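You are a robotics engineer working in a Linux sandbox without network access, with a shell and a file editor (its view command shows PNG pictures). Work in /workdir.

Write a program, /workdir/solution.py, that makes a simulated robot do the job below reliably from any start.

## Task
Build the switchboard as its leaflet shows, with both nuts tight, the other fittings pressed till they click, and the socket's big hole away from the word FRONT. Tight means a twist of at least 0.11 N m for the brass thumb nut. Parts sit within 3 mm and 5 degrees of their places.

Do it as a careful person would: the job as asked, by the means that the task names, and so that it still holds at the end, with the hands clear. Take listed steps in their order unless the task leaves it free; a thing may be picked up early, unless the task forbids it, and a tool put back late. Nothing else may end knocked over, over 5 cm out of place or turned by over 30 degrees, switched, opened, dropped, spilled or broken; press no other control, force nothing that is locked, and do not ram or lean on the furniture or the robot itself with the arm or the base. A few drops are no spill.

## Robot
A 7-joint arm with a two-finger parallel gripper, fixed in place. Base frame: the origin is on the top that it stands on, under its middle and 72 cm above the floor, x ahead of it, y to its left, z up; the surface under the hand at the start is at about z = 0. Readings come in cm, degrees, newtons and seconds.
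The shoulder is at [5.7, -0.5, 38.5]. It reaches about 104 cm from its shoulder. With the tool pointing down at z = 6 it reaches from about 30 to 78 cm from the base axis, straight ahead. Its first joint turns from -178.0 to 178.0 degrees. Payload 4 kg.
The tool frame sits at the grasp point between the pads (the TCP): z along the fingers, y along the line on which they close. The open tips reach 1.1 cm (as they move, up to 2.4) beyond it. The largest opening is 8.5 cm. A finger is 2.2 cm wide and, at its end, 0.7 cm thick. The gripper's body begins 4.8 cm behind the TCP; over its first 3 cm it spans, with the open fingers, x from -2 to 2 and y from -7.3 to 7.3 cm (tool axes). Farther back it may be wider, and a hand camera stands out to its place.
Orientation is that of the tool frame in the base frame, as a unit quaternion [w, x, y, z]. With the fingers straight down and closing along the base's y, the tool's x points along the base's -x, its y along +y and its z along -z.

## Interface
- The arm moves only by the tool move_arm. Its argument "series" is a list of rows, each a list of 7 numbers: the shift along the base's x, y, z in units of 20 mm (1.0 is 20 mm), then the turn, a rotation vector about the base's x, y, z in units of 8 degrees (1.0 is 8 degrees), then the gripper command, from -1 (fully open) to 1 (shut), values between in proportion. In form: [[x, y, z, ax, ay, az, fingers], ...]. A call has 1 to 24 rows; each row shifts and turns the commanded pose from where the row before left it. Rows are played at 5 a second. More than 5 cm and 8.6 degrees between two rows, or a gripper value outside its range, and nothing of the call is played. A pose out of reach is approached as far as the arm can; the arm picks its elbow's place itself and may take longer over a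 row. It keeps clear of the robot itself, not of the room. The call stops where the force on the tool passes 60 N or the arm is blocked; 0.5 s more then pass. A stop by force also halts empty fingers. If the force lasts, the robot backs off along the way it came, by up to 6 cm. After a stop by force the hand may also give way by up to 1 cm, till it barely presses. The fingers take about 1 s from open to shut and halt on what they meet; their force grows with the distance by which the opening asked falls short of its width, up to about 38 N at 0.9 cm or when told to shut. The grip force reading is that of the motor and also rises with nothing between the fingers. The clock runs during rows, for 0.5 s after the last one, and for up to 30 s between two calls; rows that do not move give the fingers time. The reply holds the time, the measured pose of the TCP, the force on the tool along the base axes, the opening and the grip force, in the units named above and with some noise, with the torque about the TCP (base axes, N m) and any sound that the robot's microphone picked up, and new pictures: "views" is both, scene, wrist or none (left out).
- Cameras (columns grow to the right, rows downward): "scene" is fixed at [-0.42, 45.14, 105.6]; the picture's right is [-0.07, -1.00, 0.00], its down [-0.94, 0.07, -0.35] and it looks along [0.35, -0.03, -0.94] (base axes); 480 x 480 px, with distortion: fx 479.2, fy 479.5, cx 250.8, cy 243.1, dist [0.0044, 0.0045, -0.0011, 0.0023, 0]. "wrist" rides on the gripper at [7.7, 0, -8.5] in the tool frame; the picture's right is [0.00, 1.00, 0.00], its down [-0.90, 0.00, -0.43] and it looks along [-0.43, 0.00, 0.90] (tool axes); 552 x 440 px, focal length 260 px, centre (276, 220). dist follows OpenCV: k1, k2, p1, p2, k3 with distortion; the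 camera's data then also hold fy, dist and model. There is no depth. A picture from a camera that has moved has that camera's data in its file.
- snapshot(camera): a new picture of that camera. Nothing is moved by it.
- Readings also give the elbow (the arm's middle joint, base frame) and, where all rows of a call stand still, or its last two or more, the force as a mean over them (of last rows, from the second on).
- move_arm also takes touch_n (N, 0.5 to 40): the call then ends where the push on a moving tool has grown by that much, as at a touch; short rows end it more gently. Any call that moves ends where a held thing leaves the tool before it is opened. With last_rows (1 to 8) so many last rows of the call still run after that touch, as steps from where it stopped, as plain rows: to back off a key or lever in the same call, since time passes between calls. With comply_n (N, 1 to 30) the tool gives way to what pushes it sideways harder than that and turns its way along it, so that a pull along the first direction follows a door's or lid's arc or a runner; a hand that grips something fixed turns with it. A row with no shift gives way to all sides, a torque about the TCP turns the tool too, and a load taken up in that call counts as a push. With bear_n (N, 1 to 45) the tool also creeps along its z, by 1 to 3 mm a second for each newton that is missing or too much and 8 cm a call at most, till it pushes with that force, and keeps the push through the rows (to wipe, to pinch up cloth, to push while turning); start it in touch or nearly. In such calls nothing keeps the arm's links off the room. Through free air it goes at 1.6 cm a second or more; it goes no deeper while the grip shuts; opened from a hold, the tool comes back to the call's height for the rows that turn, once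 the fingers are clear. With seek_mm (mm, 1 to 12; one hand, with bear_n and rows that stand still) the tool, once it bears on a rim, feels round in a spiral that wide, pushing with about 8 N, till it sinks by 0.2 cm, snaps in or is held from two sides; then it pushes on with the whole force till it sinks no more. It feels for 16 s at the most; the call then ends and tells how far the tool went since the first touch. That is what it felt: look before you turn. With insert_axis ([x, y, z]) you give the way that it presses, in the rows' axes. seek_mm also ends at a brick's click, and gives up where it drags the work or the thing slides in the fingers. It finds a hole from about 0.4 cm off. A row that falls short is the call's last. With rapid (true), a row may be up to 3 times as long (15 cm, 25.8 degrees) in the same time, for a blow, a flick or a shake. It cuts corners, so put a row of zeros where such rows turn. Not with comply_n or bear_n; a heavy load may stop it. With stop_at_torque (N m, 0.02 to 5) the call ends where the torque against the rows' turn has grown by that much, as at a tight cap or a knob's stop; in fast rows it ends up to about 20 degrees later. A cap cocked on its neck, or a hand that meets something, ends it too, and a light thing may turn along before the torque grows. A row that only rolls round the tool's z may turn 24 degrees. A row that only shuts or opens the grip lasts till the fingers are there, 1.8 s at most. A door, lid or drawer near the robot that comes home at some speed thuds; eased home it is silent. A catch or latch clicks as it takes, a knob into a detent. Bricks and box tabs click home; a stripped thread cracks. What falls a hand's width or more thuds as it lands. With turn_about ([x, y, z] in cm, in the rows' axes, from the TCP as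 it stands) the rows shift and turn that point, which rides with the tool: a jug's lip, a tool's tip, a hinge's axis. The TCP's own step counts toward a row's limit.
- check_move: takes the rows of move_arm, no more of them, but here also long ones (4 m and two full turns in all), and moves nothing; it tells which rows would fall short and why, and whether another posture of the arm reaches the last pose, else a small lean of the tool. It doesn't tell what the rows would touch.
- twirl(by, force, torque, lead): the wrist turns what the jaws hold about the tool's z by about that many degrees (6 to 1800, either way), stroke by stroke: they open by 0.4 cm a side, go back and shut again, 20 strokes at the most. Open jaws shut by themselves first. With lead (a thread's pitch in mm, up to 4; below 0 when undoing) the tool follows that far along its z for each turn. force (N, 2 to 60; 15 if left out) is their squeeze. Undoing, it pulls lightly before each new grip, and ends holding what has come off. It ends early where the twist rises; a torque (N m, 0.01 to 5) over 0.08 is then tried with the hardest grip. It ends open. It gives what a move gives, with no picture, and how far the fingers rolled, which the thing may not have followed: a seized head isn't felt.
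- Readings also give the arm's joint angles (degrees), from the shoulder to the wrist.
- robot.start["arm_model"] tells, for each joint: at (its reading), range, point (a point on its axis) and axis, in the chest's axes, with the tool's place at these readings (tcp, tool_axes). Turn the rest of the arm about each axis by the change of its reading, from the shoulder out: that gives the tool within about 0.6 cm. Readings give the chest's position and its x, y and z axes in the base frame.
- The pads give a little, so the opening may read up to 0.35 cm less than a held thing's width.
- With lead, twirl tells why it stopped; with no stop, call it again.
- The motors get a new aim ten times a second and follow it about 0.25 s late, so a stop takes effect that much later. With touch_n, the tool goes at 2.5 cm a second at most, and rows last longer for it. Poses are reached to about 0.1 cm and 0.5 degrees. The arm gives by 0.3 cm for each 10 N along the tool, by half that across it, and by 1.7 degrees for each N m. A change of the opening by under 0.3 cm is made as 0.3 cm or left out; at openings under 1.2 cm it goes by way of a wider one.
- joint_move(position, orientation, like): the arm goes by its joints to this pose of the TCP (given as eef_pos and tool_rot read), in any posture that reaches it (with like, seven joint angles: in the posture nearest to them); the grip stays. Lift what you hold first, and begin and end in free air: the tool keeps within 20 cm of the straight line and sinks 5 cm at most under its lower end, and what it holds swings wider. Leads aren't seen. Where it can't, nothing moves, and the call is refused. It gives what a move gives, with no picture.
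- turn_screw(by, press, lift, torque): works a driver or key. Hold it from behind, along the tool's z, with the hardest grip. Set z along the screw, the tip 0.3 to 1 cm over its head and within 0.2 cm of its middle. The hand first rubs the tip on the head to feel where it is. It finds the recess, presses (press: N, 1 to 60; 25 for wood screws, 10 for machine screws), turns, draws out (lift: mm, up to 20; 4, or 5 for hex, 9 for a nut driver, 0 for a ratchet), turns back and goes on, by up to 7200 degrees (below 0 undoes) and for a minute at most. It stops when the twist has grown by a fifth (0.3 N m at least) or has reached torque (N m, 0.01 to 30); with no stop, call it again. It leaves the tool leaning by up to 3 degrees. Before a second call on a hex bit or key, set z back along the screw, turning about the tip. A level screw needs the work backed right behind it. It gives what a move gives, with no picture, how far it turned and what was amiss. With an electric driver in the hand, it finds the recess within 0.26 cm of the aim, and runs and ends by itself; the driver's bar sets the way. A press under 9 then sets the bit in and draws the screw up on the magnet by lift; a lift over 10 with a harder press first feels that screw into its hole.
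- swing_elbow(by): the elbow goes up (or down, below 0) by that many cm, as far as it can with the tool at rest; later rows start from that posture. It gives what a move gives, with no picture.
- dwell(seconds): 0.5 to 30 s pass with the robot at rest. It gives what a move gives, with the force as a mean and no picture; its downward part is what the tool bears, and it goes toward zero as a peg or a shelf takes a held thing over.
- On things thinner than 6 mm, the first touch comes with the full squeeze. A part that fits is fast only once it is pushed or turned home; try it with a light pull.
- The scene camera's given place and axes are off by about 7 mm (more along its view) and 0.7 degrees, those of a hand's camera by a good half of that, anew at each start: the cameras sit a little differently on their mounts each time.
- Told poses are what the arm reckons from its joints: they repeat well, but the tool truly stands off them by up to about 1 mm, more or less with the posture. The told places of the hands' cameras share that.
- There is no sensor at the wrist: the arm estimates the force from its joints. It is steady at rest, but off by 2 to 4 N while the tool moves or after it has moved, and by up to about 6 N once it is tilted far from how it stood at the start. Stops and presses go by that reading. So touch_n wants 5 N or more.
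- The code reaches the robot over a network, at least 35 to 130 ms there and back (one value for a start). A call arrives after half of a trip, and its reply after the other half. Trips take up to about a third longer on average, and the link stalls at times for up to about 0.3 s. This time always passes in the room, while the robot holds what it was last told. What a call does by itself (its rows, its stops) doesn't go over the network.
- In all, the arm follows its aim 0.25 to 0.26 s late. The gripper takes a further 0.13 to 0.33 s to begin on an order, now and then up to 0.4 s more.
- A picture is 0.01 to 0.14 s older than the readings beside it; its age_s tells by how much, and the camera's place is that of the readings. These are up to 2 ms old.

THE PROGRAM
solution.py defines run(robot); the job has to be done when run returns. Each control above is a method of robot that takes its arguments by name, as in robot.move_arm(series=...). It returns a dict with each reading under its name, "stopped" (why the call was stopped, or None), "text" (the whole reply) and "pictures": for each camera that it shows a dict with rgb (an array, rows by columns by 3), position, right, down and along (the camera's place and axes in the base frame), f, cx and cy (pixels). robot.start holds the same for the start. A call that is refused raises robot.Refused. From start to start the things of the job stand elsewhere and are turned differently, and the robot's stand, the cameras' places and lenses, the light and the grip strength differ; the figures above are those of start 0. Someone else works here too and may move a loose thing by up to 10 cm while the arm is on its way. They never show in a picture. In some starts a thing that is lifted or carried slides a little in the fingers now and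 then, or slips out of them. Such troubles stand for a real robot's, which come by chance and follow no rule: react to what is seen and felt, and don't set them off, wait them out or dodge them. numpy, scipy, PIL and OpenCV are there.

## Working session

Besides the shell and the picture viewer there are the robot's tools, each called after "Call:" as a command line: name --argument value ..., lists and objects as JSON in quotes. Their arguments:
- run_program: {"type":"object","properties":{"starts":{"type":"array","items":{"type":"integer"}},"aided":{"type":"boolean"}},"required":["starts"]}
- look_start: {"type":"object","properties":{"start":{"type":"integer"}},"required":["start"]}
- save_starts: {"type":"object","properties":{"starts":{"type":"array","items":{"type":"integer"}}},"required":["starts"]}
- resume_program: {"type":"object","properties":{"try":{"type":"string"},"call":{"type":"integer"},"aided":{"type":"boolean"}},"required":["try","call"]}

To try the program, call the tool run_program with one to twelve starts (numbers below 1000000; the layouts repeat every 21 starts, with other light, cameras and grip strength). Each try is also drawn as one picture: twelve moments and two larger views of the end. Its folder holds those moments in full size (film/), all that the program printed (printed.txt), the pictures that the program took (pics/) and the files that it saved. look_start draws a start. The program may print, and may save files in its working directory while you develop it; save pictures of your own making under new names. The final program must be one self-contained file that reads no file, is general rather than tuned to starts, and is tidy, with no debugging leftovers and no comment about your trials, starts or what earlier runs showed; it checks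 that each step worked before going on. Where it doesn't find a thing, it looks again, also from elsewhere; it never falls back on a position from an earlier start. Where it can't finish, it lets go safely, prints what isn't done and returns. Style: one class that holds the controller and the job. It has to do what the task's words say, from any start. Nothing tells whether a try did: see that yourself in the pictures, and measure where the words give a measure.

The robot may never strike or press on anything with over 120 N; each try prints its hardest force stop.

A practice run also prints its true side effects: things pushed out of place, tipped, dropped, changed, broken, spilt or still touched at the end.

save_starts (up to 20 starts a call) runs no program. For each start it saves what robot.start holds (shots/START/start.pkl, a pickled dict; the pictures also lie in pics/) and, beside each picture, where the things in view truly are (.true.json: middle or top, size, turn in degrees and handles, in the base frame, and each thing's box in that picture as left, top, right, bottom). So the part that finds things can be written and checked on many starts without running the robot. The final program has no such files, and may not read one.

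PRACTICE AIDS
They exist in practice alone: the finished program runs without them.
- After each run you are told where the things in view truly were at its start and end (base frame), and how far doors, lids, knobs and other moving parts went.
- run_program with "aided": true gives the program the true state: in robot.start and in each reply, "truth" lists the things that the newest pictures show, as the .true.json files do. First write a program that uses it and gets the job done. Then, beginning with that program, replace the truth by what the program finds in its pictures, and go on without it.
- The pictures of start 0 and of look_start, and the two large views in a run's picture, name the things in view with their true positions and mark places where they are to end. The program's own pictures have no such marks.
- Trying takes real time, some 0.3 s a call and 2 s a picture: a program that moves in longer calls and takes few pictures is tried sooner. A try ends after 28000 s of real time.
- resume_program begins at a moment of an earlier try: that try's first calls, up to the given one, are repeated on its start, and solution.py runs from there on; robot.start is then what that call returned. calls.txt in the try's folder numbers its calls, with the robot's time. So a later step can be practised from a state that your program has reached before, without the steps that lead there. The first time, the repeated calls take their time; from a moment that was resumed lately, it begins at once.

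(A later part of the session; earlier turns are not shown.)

Call:
run_program --starts '[75,89,91,93,95,97,98,100,101,102,103,96]' --aided true

```text
start 75: the program ran to its end; ended at 1114 s after 384 calls; force stops 0; side effects: none; picture: runs/029_start75/film.png
truly, at the start (base frame, cm): switchboard base middle [30.5, 3.7, 3.7], turned -88.0 degrees; grid frame middle [20.5, 6.1, 0.4], turned -94.0 degrees; terminal block middle [17.5, 28.2, 0.8], turned 5.0 degrees; brass thumb nut middle [30.5, 24.4, 0.5], turned -90.0 degrees; brass thumb nut middle [16.8, -15.3, 0.5], turned -99.0 degrees; rocker module middle [19.9, 35.5, 1.1], turned -63.0 degrees; rocker module middle [35.4, 47.7, 1.1], turned 108.0 degrees; rocker module middle [39.6, -17.6, 1.1], turned -158.0 degrees; fan regulator module middle [8.3, 34.9, 2.3], turned -111.0 degrees; red indicator module middle [20.5, -22.1, 1.1], turned 83.0 degrees; socket module middle [51.0, 39.3, 1.8], turned 127.0 degrees; black charger module middle [45.7, 50.3, 1.1], turned 111.0 degrees; cover plate middle [40.2, 6.9, 0.7], turned -89.0 degrees; regulator knob middle [25.2, 23.9, 0.8], turned -62.0 degrees; switchboard leaflet middle [56.3, 5.9, 13.3], turned -92.0 degrees
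truly, at the end (base frame, cm): switchboard base middle [30.5, 3.6, 3.7], turned -88.0 degrees; grid frame middle [30.5, 3.6, 6.0], turned -88.0 degrees; rocker module middle [30.3, 13.0, 6.2], turned -88.0 degrees; rocker module middle [30.4, 8.3, 6.2], turned 92.0 degrees; rocker module middle [30.3, 10.6, 6.2], turned 91.0 degrees; fan regulator module middle [30.5, 4.8, 6.5], turned -88.0 degrees; red indicator module middle [30.6, 1.2, 6.1], turned -89.0 degrees; socket module middle [30.7, -2.3, 6.0], turned -89.0 degrees; black charger module middle [30.8, -5.8, 6.0], turned 91.0 degrees; cover plate middle [30.5, 3.6, 7.1], turned -88.0 degrees; regulator knob middle [30.5, 4.8, 8.6], turned -93.0 degrees; switchboard leaflet middle [56.3, 5.9, 13.3], turned -92.0 degrees; steel thumb nut middle [34.8, -26.5, 0.5], turned -90.0 degrees
Setback: the rocker slipped out of the fingers.
Setback: the rocker slipped out of the fingers.
The switchboard is built.
t 1113.8 calls 384

start 89: the program ran to its end; ended at 972 s after 342 calls; force stops 0; side effects: none; picture: runs/029_start89/film.png
truly, at the start (base frame, cm): switchboard base middle [30.3, 40.0, 3.7], turned -90.0 degrees; grid frame middle [20.7, 42.8, 0.4], turned -90.0 degrees; terminal block middle [39.7, 57.9, 0.8], turned -126.0 degrees; brass thumb nut middle [11.2, 51.8, 0.5], turned 169.0 degrees; brass thumb nut middle [10.9, 27.3, 0.5], turned -76.0 degrees; rocker module middle [19.9, 64.8, 1.1], turned 78.0 degrees; rocker module middle [15.4, 73.6, 1.1], turned 92.0 degrees; rocker module middle [40.0, 11.0, 1.1], turned 168.0 degrees; fan regulator module middle [7.9, 41.2, 2.3], turned -150.0 degrees; red indicator module middle [32.8, 16.9, 1.1], turned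 -134.0 degrees; socket module middle [34.7, 76.2, 1.8], turned -118.0 degrees; black charger module middle [30.9, 68.3, 1.1], turned -164.0 degrees; cover plate middle [43.2, 35.2, 0.7], turned -89.0 degrees; regulator knob middle [20.3, 81.2, 0.8], turned 85.0 degrees
truly, at the end (base frame, cm): switchboard base middle [30.2, 40.0, 3.7], turned -90.0 degrees; grid frame middle [30.1, 40.1, 6.0], turned -90.0 degrees; rocker module middle [30.1, 47.1, 6.2], turned -90.0 degrees; rocker module middle [30.1, 44.8, 6.2], turned 90.0 degrees; rocker module middle [30.1, 49.5, 6.2], turned -90.0 degrees; fan regulator module middle [30.1, 41.3, 6.5], turned -90.0 degrees; red indicator module middle [30.1, 37.7, 6.1], turned -90.0 degrees; socket module middle [30.2, 34.2, 6.0], turned -90.0 degrees; black charger module middle [30.2, 30.7, 6.0], turned -90.0 degrees; cover plate middle [30.1, 40.1, 7.1], turned -90.0 degrees; regulator knob middle [30.1, 41.3, 8.6], turned 48.0 degrees; switchboard leaflet middle [57.9, 51.5, 13.3], turned -90.0 degrees; steel thumb nut middle [28.8, 8.5, 0.5], turned -90.0 degrees; steel thumb nut middle [34.8, 8.5, 0.5], turned -90.0 degrees; shaft sleeve middle [30.8, 2.5, 1.7], turned -90.0 degrees; dust washer middle [22.3, 3.5, 0.6], turned -90.0 degrees
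Setback: the cover slipped out of the fingers.
The switchboard is built.
t 971.5 calls 342

start 91: the program ran to its end; ended at 983 s after 335 calls; force stops 0; side effects: none; picture: runs/029_start91/film.png
truly, at the start (base frame, cm): switchboard base middle [30.2, -25.7, 3.7], turned 178.0 degrees; grid frame middle [31.2, -15.5, 0.4], turned 179.0 degrees; terminal block middle [68.6, -38.9, 0.8], turned 50.0 degrees; brass thumb nut middle [57.1, -21.8, 0.5], turned 88.0 degrees; brass thumb nut middle [9.8, -15.5, 0.5], turned 153.0 degrees; rocker module middle [29.8, -2.5, 1.1], turned -25.0 degrees; rocker module middle [51.5, -28.5, 1.1], turned -122.0 degrees; rocker module middle [10.8, -36.4, 1.1], turned -156.0 degrees; fan regulator module middle [72.3, -15.2, 2.3], turned -52.0 degrees; red indicator module middle [4.6, -25.5, 1.1], turned -132.0 degrees; socket module middle [60.5, -11.0, 1.8], turned 62.0 degrees; black charger module middle [59.6, -36.3, 1.1], turned -173.0 degrees; cover plate middle [29.5, -36.9, 0.7], turned -177.0 degrees; regulator knob middle [62.9, -24.6, 0.8], turned -153.0 degrees; switchboard leaflet middle [39.3, -52.1, 13.3], turned -180.0 degrees
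truly, at the end (base frame, cm): switchboard base middle [30.2, -25.7, 3.7], turned 178.0 degrees; grid frame middle [30.2, -25.8, 6.0], turned 178.0 degrees; rocker module middle [34.9, -26.0, 6.2], turned 178.0 degrees; rocker module middle [37.2, -26.0, 6.2], turned 178.0 degrees; rocker module middle [39.6, -26.1, 6.2], turned -2.0 degrees; fan regulator module middle [31.4, -25.8, 6.5], turned -2.0 degrees; red indicator module middle [27.9, -25.7, 6.1], turned 178.0 degrees; socket module middle [24.3, -25.5, 6.0], turned 178.0 degrees; black charger module middle [20.8, -25.4, 6.0], turned 178.0 degrees; cover plate middle [30.2, -25.8, 7.1], turned 178.0 degrees; regulator knob middle [31.4, -25.8, 8.6], turned 173.0 degrees; switchboard leaflet middle [39.3, -52.1, 13.3], turned -180.0 degrees
The switchboard is built.
t 983.4 calls 335

start 93: the program ran to its end; ended at 959 s after 319 calls; force stops 0; side effects: none; picture: runs/029_start93/film.png
truly, at the start (base frame, cm): switchboard base middle [24.9, 38.4, 3.7], turned -89.0 degrees; grid frame middle [15.3, 35.0, 0.4], turned -90.0 degrees; terminal block middle [7.6, 29.4, 0.8], turned -140.0 degrees; brass thumb nut middle [24.2, 64.3, 0.5], turned -173.0 degrees; brass thumb nut middle [26.3, 18.3, 0.5], turned -33.0 degrees; rocker module middle [35.0, 84.7, 1.1], turned 30.0 degrees; rocker module middle [24.5, 75.0, 1.1], turned -1.0 degrees; rocker module middle [36.2, 14.3, 1.1], turned 71.0 degrees; fan regulator module middle [34.4, 62.6, 2.3], turned 80.0 degrees; red indicator module middle [38.2, 5.2, 1.1], turned 87.0 degrees; socket module middle [7.4, 65.1, 1.8], turned -150.0 degrees; black charger module middle [5.8, 55.8, 1.1], turned 58.0 degrees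; cover plate middle [37.7, 41.9, 0.7], turned -92.0 degrees; regulator knob middle [4.9, 43.2, 0.8], turned 174.0 degrees; switchboard leaflet middle [53.3, 35.2, 13.3], turned -90.0 degrees; steel thumb nut middle [29.8, 3.5, 0.5], turned -90.0 degrees
truly, at the end (base frame, cm): switchboard base middle [24.9, 38.4, 3.7], turned -89.0 degrees; grid frame middle [24.9, 38.4, 6.0], turned -88.0 degrees; rocker module middle [24.7, 43.1, 6.2], turned 92.0 degrees; rocker module middle [24.7, 45.4, 6.2], turned -88.0 degrees; rocker module middle [24.6, 47.8, 6.2], turned -88.0 degrees; fan regulator module middle [24.8, 39.6, 6.5], turned 91.0 degrees; red indicator module middle [24.9, 36.0, 6.1], turned -89.0 degrees; socket module middle [25.0, 32.5, 6.0], turned -88.0 degrees; black charger module middle [25.1, 29.0, 6.0], turned -88.0 degrees; cover plate middle [24.9, 38.4, 7.1], turned -88.0 degrees; regulator knob middle [24.8, 39.6, 8.6], turned 147.0 degrees; switchboard leaflet middle [53.3, 35.2, 13.3], turned -90.0 degrees; steel thumb nut middle [23.8, 3.5, 0.5], turned -90.0 degrees; steel thumb nut middle [29.8, 3.5, 0.5], turned -90.0 degrees
The switchboard is built.
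t 959.3 calls 319

start 95: the program ran to its end; ended at 1033 s after 351 calls; force stops 0; side effects: none; picture: runs/029_start95/film.png
truly, at the start (base frame, cm): switchboard base middle [30.2, 35.1, 3.7], turned -87.0 degrees; grid frame middle [19.8, 33.9, 0.4], turned -93.0 degrees; terminal block middle [11.3, 54.0, 0.8], turned -177.0 degrees; brass thumb nut middle [22.5, 54.9, 0.5], turned 176.0 degrees; brass thumb nut middle [13.2, 22.7, 0.5], turned -95.0 degrees; rocker module middle [16.5, 61.0, 1.1], turned 0.0 degrees; rocker module middle [13.8, 73.8, 1.1], turned -80.0 degrees; rocker module middle [32.9, 13.9, 1.1], turned 44.0 degrees; fan regulator module middle [42.5, 75.8, 2.3], turned 60.0 degrees; red indicator module middle [48.6, 10.1, 1.1], turned 71.0 degrees; socket module middle [39.6, 62.1, 1.8], turned -49.0 degrees; black charger module middle [31.9, 59.0, 1.1], turned -100.0 degrees; cover plate middle [40.9, 32.7, 0.7], turned -92.0 degrees; regulator knob middle [13.0, 37.9, 0.8], turned 105.0 degrees; steel thumb nut middle [34.8, 3.5, 0.5], turned -90.0 degrees; steel thumb nut middle [28.8, 3.5, 0.5], turned -90.0 degrees
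truly, at the end (base frame, cm): switchboard base middle [30.2, 35.1, 3.7], turned -87.0 degrees; grid frame middle [30.2, 35.1, 6.0], turned -87.0 degrees; rocker module middle [29.9, 42.2, 6.2], turned -87.0 degrees; rocker module middle [30.0, 39.8, 6.2], turned -87.0 degrees; rocker module middle [29.8, 44.5, 6.2], turned 93.0 degrees; fan regulator module middle [30.2, 36.3, 6.5], turned 93.0 degrees; red indicator module middle [30.4, 32.8, 6.1], turned -87.0 degrees; socket module middle [30.5, 29.3, 6.0], turned -87.0 degrees; black charger module middle [30.7, 25.8, 6.0], turned -87.0 degrees; cover plate middle [30.2, 35.1, 7.1], turned -87.0 degrees; regulator knob middle [30.2, 36.3, 8.6], turned 79.0 degrees; switchboard leaflet middle [57.5, 46.4, 13.3], turned -90.0 degrees; steel thumb nut middle [28.8, 3.5, 0.5], turned -90.0 degrees; steel thumb nut middle [34.8, 3.5, 0.5], turned -90.0 degrees
The switchboard is built.
t 1033.2 calls 351

start 97: the program ran to its end; ended at 1087 s after 382 calls; force stops 0; side effects: none; picture: runs/029_start97/film.png
truly, at the start (base frame, cm): switchboard base middle [27.8, 32.0, 3.7], turned -82.0 degrees; grid frame middle [8.1, 41.2, 0.4], turned 53.0 degrees; terminal block middle [40.9, 63.1, 0.8], turned 12.0 degrees; brass thumb nut middle [25.7, 52.1, 0.5], turned -108.0 degrees; brass thumb nut middle [16.1, 18.7, 0.5], turned -57.0 degrees; rocker module middle [23.9, 58.2, 1.1], turned 28.0 degrees; rocker module middle [31.3, 54.4, 1.1], turned -85.0 degrees; rocker module middle [48.6, 7.3, 1.1], turned -121.0 degrees; fan regulator module middle [40.1, 50.9, 2.3], turned -107.0 degrees; red indicator module middle [32.9, 4.8, 1.1], turned 113.0 degrees; socket module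 middle [20.3, 69.9, 1.8], turned 101.0 degrees; black charger module middle [25.1, 76.7, 1.1], turned 1.0 degrees; cover plate middle [40.3, 31.5, 0.7], turned -88.0 degrees; regulator knob middle [51.1, 69.1, 0.8], turned 124.0 degrees; switchboard leaflet middle [56.3, 38.0, 13.3], turned -88.0 degrees
truly, at the end (base frame, cm): switchboard base middle [27.7, 32.0, 3.7], turned -82.0 degrees; grid frame middle [27.7, 32.1, 6.0], turned -82.0 degrees; rocker module middle [27.0, 36.7, 6.2], turned -82.0 degrees; rocker module middle [26.7, 39.0, 6.2], turned -82.0 degrees; rocker module middle [26.4, 41.4, 6.2], turned -82.0 degrees; fan regulator module middle [27.6, 33.2, 6.5], turned -82.0 degrees; red indicator module middle [28.1, 29.7, 6.1], turned -82.0 degrees; socket module middle [28.6, 26.3, 6.0], turned -82.0 degrees; black charger module middle [29.1, 22.8, 6.0], turned -81.0 degrees; cover plate middle [27.7, 32.1, 7.1], turned -81.0 degrees; regulator knob middle [27.6, 33.2, 8.6], turned 135.0 degrees; switchboard leaflet middle [56.3, 38.0, 13.3], turned -88.0 degrees
Setback: the grid does not go down.
Setback: the rocker slipped out of the fingers.
The switchboard is built.
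t 1087.3 calls 382

start 98: the program ran to its end; ended at 1347 s after 485 calls; force stops 0; side effects: none; picture: runs/029_start98/film.png
truly, at the start (base frame, cm): switchboard base middle [26.2, 39.7, 3.7], turned -90.0 degrees; grid frame middle [16.6, 36.2, 0.4], turned -87.0 degrees; terminal block middle [18.4, 65.6, 0.8], turned 55.0 degrees; brass thumb nut middle [18.7, 55.8, 0.5], turned 6.0 degrees; brass thumb nut middle [27.9, 20.3, 0.5], turned 123.0 degrees; rocker module middle [1.6, 52.5, 1.1], turned -5.0 degrees; rocker module middle [2.3, 67.0, 1.1], turned 129.0 degrees; rocker module middle [5.2, 26.9, 1.1], turned 172.0 degrees; fan regulator module middle [30.6, 76.7, 2.3], turned -132.0 degrees; red indicator module middle [32.5, 11.9, 1.1], turned 147.0 degrees; socket module middle [36.3, 56.8, 1.8], turned 67.0 degrees; black charger module middle [29.4, 65.3, 1.1], turned 77.0 degrees; cover plate middle [35.9, 35.5, 0.7], turned -90.0 degrees; regulator knob middle [46.8, 68.5, 0.8], turned 61.0 degrees; switchboard leaflet middle [51.5, 40.9, 13.3], turned -93.0 degrees; steel thumb nut middle [29.8, 3.5, 0.5], turned -90.0 degrees
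truly, at the end (base frame, cm): switchboard base middle [26.2, 38.8, 3.7], turned -89.0 degrees; grid frame middle [26.2, 38.8, 6.0], turned -89.0 degrees; terminal block middle [26.2, 38.8, 2.4], turned 91.0 degrees; brass thumb nut middle [26.4, 26.4, 6.8], turned -44.0 degrees; brass thumb nut middle [26.1, 51.2, 6.8], turned 92.0 degrees; rocker module middle [26.1, 48.2, 6.2], turned -89.0 degrees; rocker module middle [26.1, 45.9, 6.2], turned 91.0 degrees; rocker module middle [26.1, 43.6, 6.1], turned 91.0 degrees; fan regulator module middle [26.2, 40.0, 6.5], turned -89.0 degrees; red indicator module middle [26.4, 33.6, 7.5], turned -52.0 degrees; socket module middle [36.3, 56.8, 1.8], turned 67.0 degrees; black charger module middle [29.4, 65.3, 1.1], turned 77.0 degrees; cover plate middle [35.9, 35.5, 0.7], turned -90.0 degrees; regulator knob middle [46.8, 68.5, 0.8], turned 61.0 degrees; switchboard leaflet middle [51.5, 40.9, 13.3], turned -93.0 degrees
Setback: the rocker slipped out of the fingers.
Setback: 42 is not a number from 0.5 to 40.
Setback: the indicator is not in sight.
Setback: the indicator is not in sight.
Setback: the indicator is not in sight.
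Setback: the indicator is not in sight.
Stopped, as the indicator could not be fitted. Not fitted: indicator, socket, charger, cover, knob.
t 1346.6 calls 484

start 100: the program ran to its end; ended at 1165 s after 435 calls; force stops 0; side effects: none; picture: runs/029_start100/film.png
truly, at the start (base frame, cm): switchboard base middle [30.5, 44.1, 3.7], turned -94.0 degrees; grid frame middle [20.0, 47.2, 0.4], turned -87.0 degrees; terminal block middle [40.8, 74.5, 0.8], turned 43.0 degrees; brass thumb nut middle [12.0, 61.3, 0.5], turned -107.0 degrees; brass thumb nut middle [11.1, 30.8, 0.5], turned -56.0 degrees; rocker module middle [29.9, 85.4, 1.1], turned -32.0 degrees; rocker module middle [13.6, 70.2, 1.1], turned 175.0 degrees; rocker module middle [35.5, 22.5, 1.1], turned -21.0 degrees; fan regulator module middle [40.6, 83.4, 2.3], turned 179.0 degrees; red indicator module middle [50.6, 27.2, 1.1], turned 163.0 degrees; socket module middle [7.1, 48.5, 1.8], turned 53.0 degrees; black charger module middle [20.2, 76.7, 1.1], turned -4.0 degrees; cover plate middle [40.8, 44.5, 0.7], turned -92.0 degrees; regulator knob middle [39.5, 62.6, 0.8], turned 34.0 degrees; steel thumb nut middle [28.8, 13.5, 0.5], turned -90.0 degrees; steel thumb nut middle [34.8, 13.5, 0.5], turned -90.0 degrees
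truly, at the end (base frame, cm): switchboard base middle [30.5, 44.1, 3.7], turned -94.0 degrees; grid frame middle [30.5, 44.1, 6.0], turned -95.0 degrees; rocker module middle [31.1, 51.1, 6.2], turned -95.0 degrees; rocker module middle [31.3, 53.5, 6.2], turned -95.0 degrees; rocker module middle [30.9, 48.8, 6.2], turned -95.0 degrees; fan regulator module middle [30.6, 45.3, 6.5], turned -94.0 degrees; red indicator module middle [30.4, 41.8, 6.1], turned -95.0 degrees; socket module middle [30.1, 38.3, 6.0], turned -95.0 degrees; black charger module middle [29.8, 34.7, 6.0], turned -95.0 degrees; cover plate middle [30.5, 44.1, 7.1], turned -95.0 degrees; regulator knob middle [30.6, 45.3, 8.6], turned 28.0 degrees; steel thumb nut middle [28.8, 13.5, 0.5], turned -90.0 degrees; steel thumb nut middle [34.8, 13.5, 0.5], turned -90.0 degrees; shaft sleeve middle [30.8, 7.5, 1.7], turned -90.0 degrees; dust washer middle [22.3, 8.5, 0.6], turned -90.0 degrees; ball top middle [38.8, 7.8, 1.6], turned -90.0 degrees
Setback: the rocker slipped out of the fingers.
Setback: the rocker slipped out of the fingers.
Setback: the socket slipped out of the fingers.
The switchboard is built.
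t 1165.3 calls 435

start 101: the program ran to its end; ended at 1009 s after 344 calls; force stops 0; side effects: none; picture: runs/029_start101/film.png
truly, at the start (base frame, cm): switchboard base middle [30.9, -26.9, 3.7], turned -180.0 degrees; grid frame middle [26.6, -13.2, 0.4], turned 176.0 degrees; terminal block middle [54.1, -37.1, 0.8], turned -94.0 degrees; brass thumb nut middle [46.6, -12.7, 0.5], turned -56.0 degrees; brass thumb nut middle [4.4, -20.5, 0.5], turned -177.0 degrees; rocker module middle [74.1, -30.9, 1.1], turned -40.0 degrees; rocker module middle [61.4, -15.5, 1.1], turned 10.0 degrees; rocker module middle [7.0, -47.6, 1.1], turned 123.0 degrees; fan regulator module middle [65.3, -29.2, 2.3], turned -97.0 degrees; red indicator module middle [4.2, -26.3, 1.1], turned -129.0 degrees; socket module middle [66.8, -40.7, 1.8], turned 125.0 degrees; black charger module middle [57.6, -27.5, 1.1], turned 75.0 degrees; cover plate middle [31.9, -37.3, 0.7], turned -179.0 degrees; regulator knob middle [50.8, -27.5, 0.8], turned 143.0 degrees
truly, at the end (base frame, cm): switchboard base middle [30.9, -27.0, 3.7], turned -180.0 degrees; grid frame middle [31.0, -27.0, 6.0], turned -180.0 degrees; rocker module middle [35.7, -27.0, 6.2], turned -179.0 degrees; rocker module middle [38.1, -27.0, 6.2], turned 1.0 degrees; rocker module middle [40.4, -27.0, 6.2], turned -180.0 degrees; fan regulator module middle [32.2, -27.0, 6.5], turned -180.0 degrees; red indicator module middle [28.7, -27.0, 6.1], turned -180.0 degrees; socket module middle [25.1, -27.0, 6.0], turned -180.0 degrees; black charger module middle [21.6, -27.1, 6.0], turned -180.0 degrees; cover plate middle [31.0, -27.0, 7.1], turned -180.0 degrees; regulator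 knob middle [32.2, -27.0, 8.6], turned 111.0 degrees; switchboard leaflet middle [39.0, -52.3, 13.3], turned -179.0 degrees
The switchboard is built.
t 1008.9 calls 344

start 102: the program ran to its end; ended at 1075 s after 397 calls; force stops 0; side effects: none; picture: runs/029_start102/film.png
truly, at the start (base frame, cm): switchboard base middle [25.5, 38.4, 3.7], turned -88.0 degrees; grid frame middle [11.7, 35.4, 0.4], turned -82.0 degrees; terminal block middle [23.4, 79.2, 0.8], turned 104.0 degrees; brass thumb nut middle [13.6, 63.5, 0.5], turned -75.0 degrees; brass thumb nut middle [14.5, 15.7, 0.5], turned -112.0 degrees; rocker module middle [36.2, 55.6, 1.1], turned 144.0 degrees; rocker module middle [37.5, 64.7, 1.1], turned 100.0 degrees; rocker module middle [41.4, 14.1, 1.1], turned 27.0 degrees; fan regulator module middle [11.3, 56.2, 2.3], turned -145.0 degrees; red indicator module middle [30.2, 10.7, 1.1], turned 27.0 degrees; socket module middle [36.4, 81.3, 1.8], turned -23.0 degrees; black charger module middle [30.7, 67.1, 1.1], turned -154.0 degrees; cover plate middle [36.1, 33.0, 0.7], turned -94.0 degrees; regulator knob middle [26.2, 60.1, 0.8], turned -39.0 degrees; switchboard leaflet middle [51.9, 42.0, 13.3], turned -90.0 degrees
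truly, at the end (base frame, cm): switchboard base middle [25.4, 38.4, 3.7], turned -88.0 degrees; grid frame middle [25.4, 38.4, 6.0], turned -87.0 degrees; rocker module middle [25.1, 45.4, 6.2], turned -87.0 degrees; rocker module middle [25.2, 43.1, 6.2], turned -87.0 degrees; rocker module middle [25.0, 47.8, 6.2], turned -87.0 degrees; fan regulator module middle [25.4, 39.6, 6.5], turned -87.0 degrees; red indicator module middle [25.6, 36.0, 6.1], turned 93.0 degrees; socket module middle [25.7, 32.5, 6.0], turned -87.0 degrees; black charger module middle [25.9, 29.0, 6.0], turned -87.0 degrees; cover plate middle [25.4, 38.4, 7.1], turned -87.0 degrees; regulator knob middle [25.4, 39.6, 8.6], turned -63.0 degrees; switchboard leaflet middle [51.9, 42.0, 13.3], turned -90.0 degrees; steel thumb nut middle [23.8, 3.5, 0.5], turned -90.0 degrees; steel thumb nut middle [29.8, 3.5, 0.5], turned -90.0 degrees
The switchboard is built.
t 1074.9 calls 397

start 103: the program ran to its end; ended at 1097 s after 396 calls; force stops 0; side effects: none; picture: runs/029_start103/film.png
truly, at the start (base frame, cm): switchboard base middle [30.3, 35.0, 3.7], turned -90.0 degrees; grid frame middle [8.6, 40.4, 0.4], turned 94.0 degrees; terminal block middle [42.3, 76.3, 0.8], turned -31.0 degrees; brass thumb nut middle [20.3, 42.5, 0.5], turned 108.0 degrees; brass thumb nut middle [19.4, 20.9, 0.5], turned 139.0 degrees; rocker module middle [7.0, 60.0, 1.1], turned 30.0 degrees; rocker module middle [18.0, 51.1, 1.1], turned -23.0 degrees; rocker module middle [28.5, 9.6, 1.1], turned 54.0 degrees; fan regulator module middle [51.0, 72.9, 2.3], turned -165.0 degrees; red indicator module middle [35.8, 12.0, 1.1], turned 11.0 degrees; socket module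 middle [39.4, 53.6, 1.8], turned 128.0 degrees; black charger module middle [23.7, 60.9, 1.1], turned -25.0 degrees; cover plate middle [39.3, 32.6, 0.7], turned 91.0 degrees; regulator knob middle [19.6, 36.4, 0.8], turned 95.0 degrees; switchboard leaflet middle [57.4, 46.1, 13.3], turned -89.0 degrees
truly, at the end (base frame, cm): switchboard base middle [30.4, 35.0, 3.7], turned -90.0 degrees; grid frame middle [30.5, 35.0, 6.0], turned -90.0 degrees; rocker module middle [30.5, 39.7, 6.2], turned -90.0 degrees; rocker module middle [30.5, 42.0, 6.2], turned -91.0 degrees; rocker module middle [30.5, 44.4, 6.2], turned -90.0 degrees; fan regulator module middle [30.5, 36.1, 6.5], turned -91.0 degrees; red indicator module middle [30.5, 32.6, 6.1], turned -91.0 degrees; socket module middle [30.5, 29.1, 6.0], turned -90.0 degrees; black charger module middle [30.4, 25.6, 6.0], turned -90.0 degrees; cover plate middle [30.5, 35.0, 7.1], turned 90.0 degrees; regulator knob middle [30.5, 36.1, 8.6], turned 65.0 degrees; switchboard leaflet middle [57.4, 46.1, 13.3], turned -89.0 degrees; steel thumb nut middle [28.8, 3.5, 0.5], turned -90.0 degrees; steel thumb nut middle [34.8, 3.5, 0.5], turned -90.0 degrees
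Setback: the nut slipped out of the fingers.
The switchboard is built.
t 1096.6 calls 396

start 96: the program ran to its end; ended at 1010 s after 331 calls; force stops 0; side effects: none; picture: runs/029_start96/film.png
truly, at the start (base frame, cm): switchboard base middle [30.5, 3.7, 3.7], turned -88.0 degrees; grid frame middle [20.5, 6.1, 0.4], turned -94.0 degrees; brass thumb nut middle [30.5, 24.4, 0.5], turned -90.0 degrees; brass thumb nut middle [16.8, -15.3, 0.5], turned -99.0 degrees; rocker module middle [35.4, 47.7, 1.1], turned 108.0 degrees; rocker module middle [39.6, -17.6, 1.1], turned -158.0 degrees; fan regulator module middle [8.3, 34.9, 2.3], turned -111.0 degrees; red indicator module middle [20.5, -22.1, 1.1], turned 83.0 degrees; socket module middle [51.0, 39.3, 1.8], turned 127.0 degrees; black charger module middle [45.7, 50.3, 1.1], turned 111.0 degrees; cover plate middle [40.2, 6.9, 0.7], turned -89.0 degrees; regulator knob middle [25.2, 23.9, 0.8], turned -62.0 degrees; switchboard leaflet middle [56.3, 5.9, 13.3], turned -92.0 degrees
truly, at the end (base frame, cm): switchboard base middle [30.6, 3.7, 3.7], turned -88.0 degrees; grid frame middle [30.7, 3.7, 6.0], turned -88.0 degrees; rocker module middle [30.5, 10.8, 6.2], turned -88.0 degrees; rocker module middle [30.5, 8.4, 6.2], turned 91.0 degrees; rocker module middle [30.4, 13.1, 6.2], turned -88.0 degrees; fan regulator module middle [30.7, 4.9, 6.5], turned -88.0 degrees; red indicator module middle [30.8, 1.4, 6.1], turned 91.0 degrees; socket module middle [30.9, -2.2, 6.0], turned -88.0 degrees; black charger module middle [31.0, -5.7, 6.0], turned 92.0 degrees; cover plate middle [30.7, 3.7, 7.1], turned -88.0 degrees; regulator knob middle [30.7, 4.9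, 8.6], turned -118.0 degrees; switchboard leaflet middle [56.3, 5.9, 13.3], turned -92.0 degrees
The switchboard is built.
t 1009.7 calls 331
```

```bash
cd /workdir && ls && wc -l src/*.py
```

```text
base.py
body.py
body2.py
build.py
cal0.npy
cal1.npy
cal2.npy
calls.pkl
cs.py
d0
dev.py
e30.py
e31.py
e32.py
e33.py
e34.py
e35.py
e36.py
e37.py
e38.py
e39.py
ed.py
em.py
fin.py
h1.py
h10.py
h11.py
h12.py
h13.py
h14.py
h2.py
h3.py
h4.py
h5.py
h6.py
h7.py
h8.py
h9.py
kin.py
lay.py
m1.py
m2.py
m3.py
m4.py
meas.py
mock.py
mocks.sh
mont.py
p1.pkl
p2.pkl
pics
pn.py
replay.py
runs
shots
show.py
sol_021.py
solution.py
src
src_019
st.py
start0
survey_dev.py
t1.py
t2.py
tr.py
trace.txt
tracer.py
tv.sh
unw.py
upto.py
v
vm.py
x
x1.py
   67 src/a_geometry.py
  115 src/b_shapes.py
  145 src/c_robot.py
  329 src/d_vision.py
  170 src/e_search.py
  218 src/f_plan.py
  783 src/g_job.py
 1827 total
```

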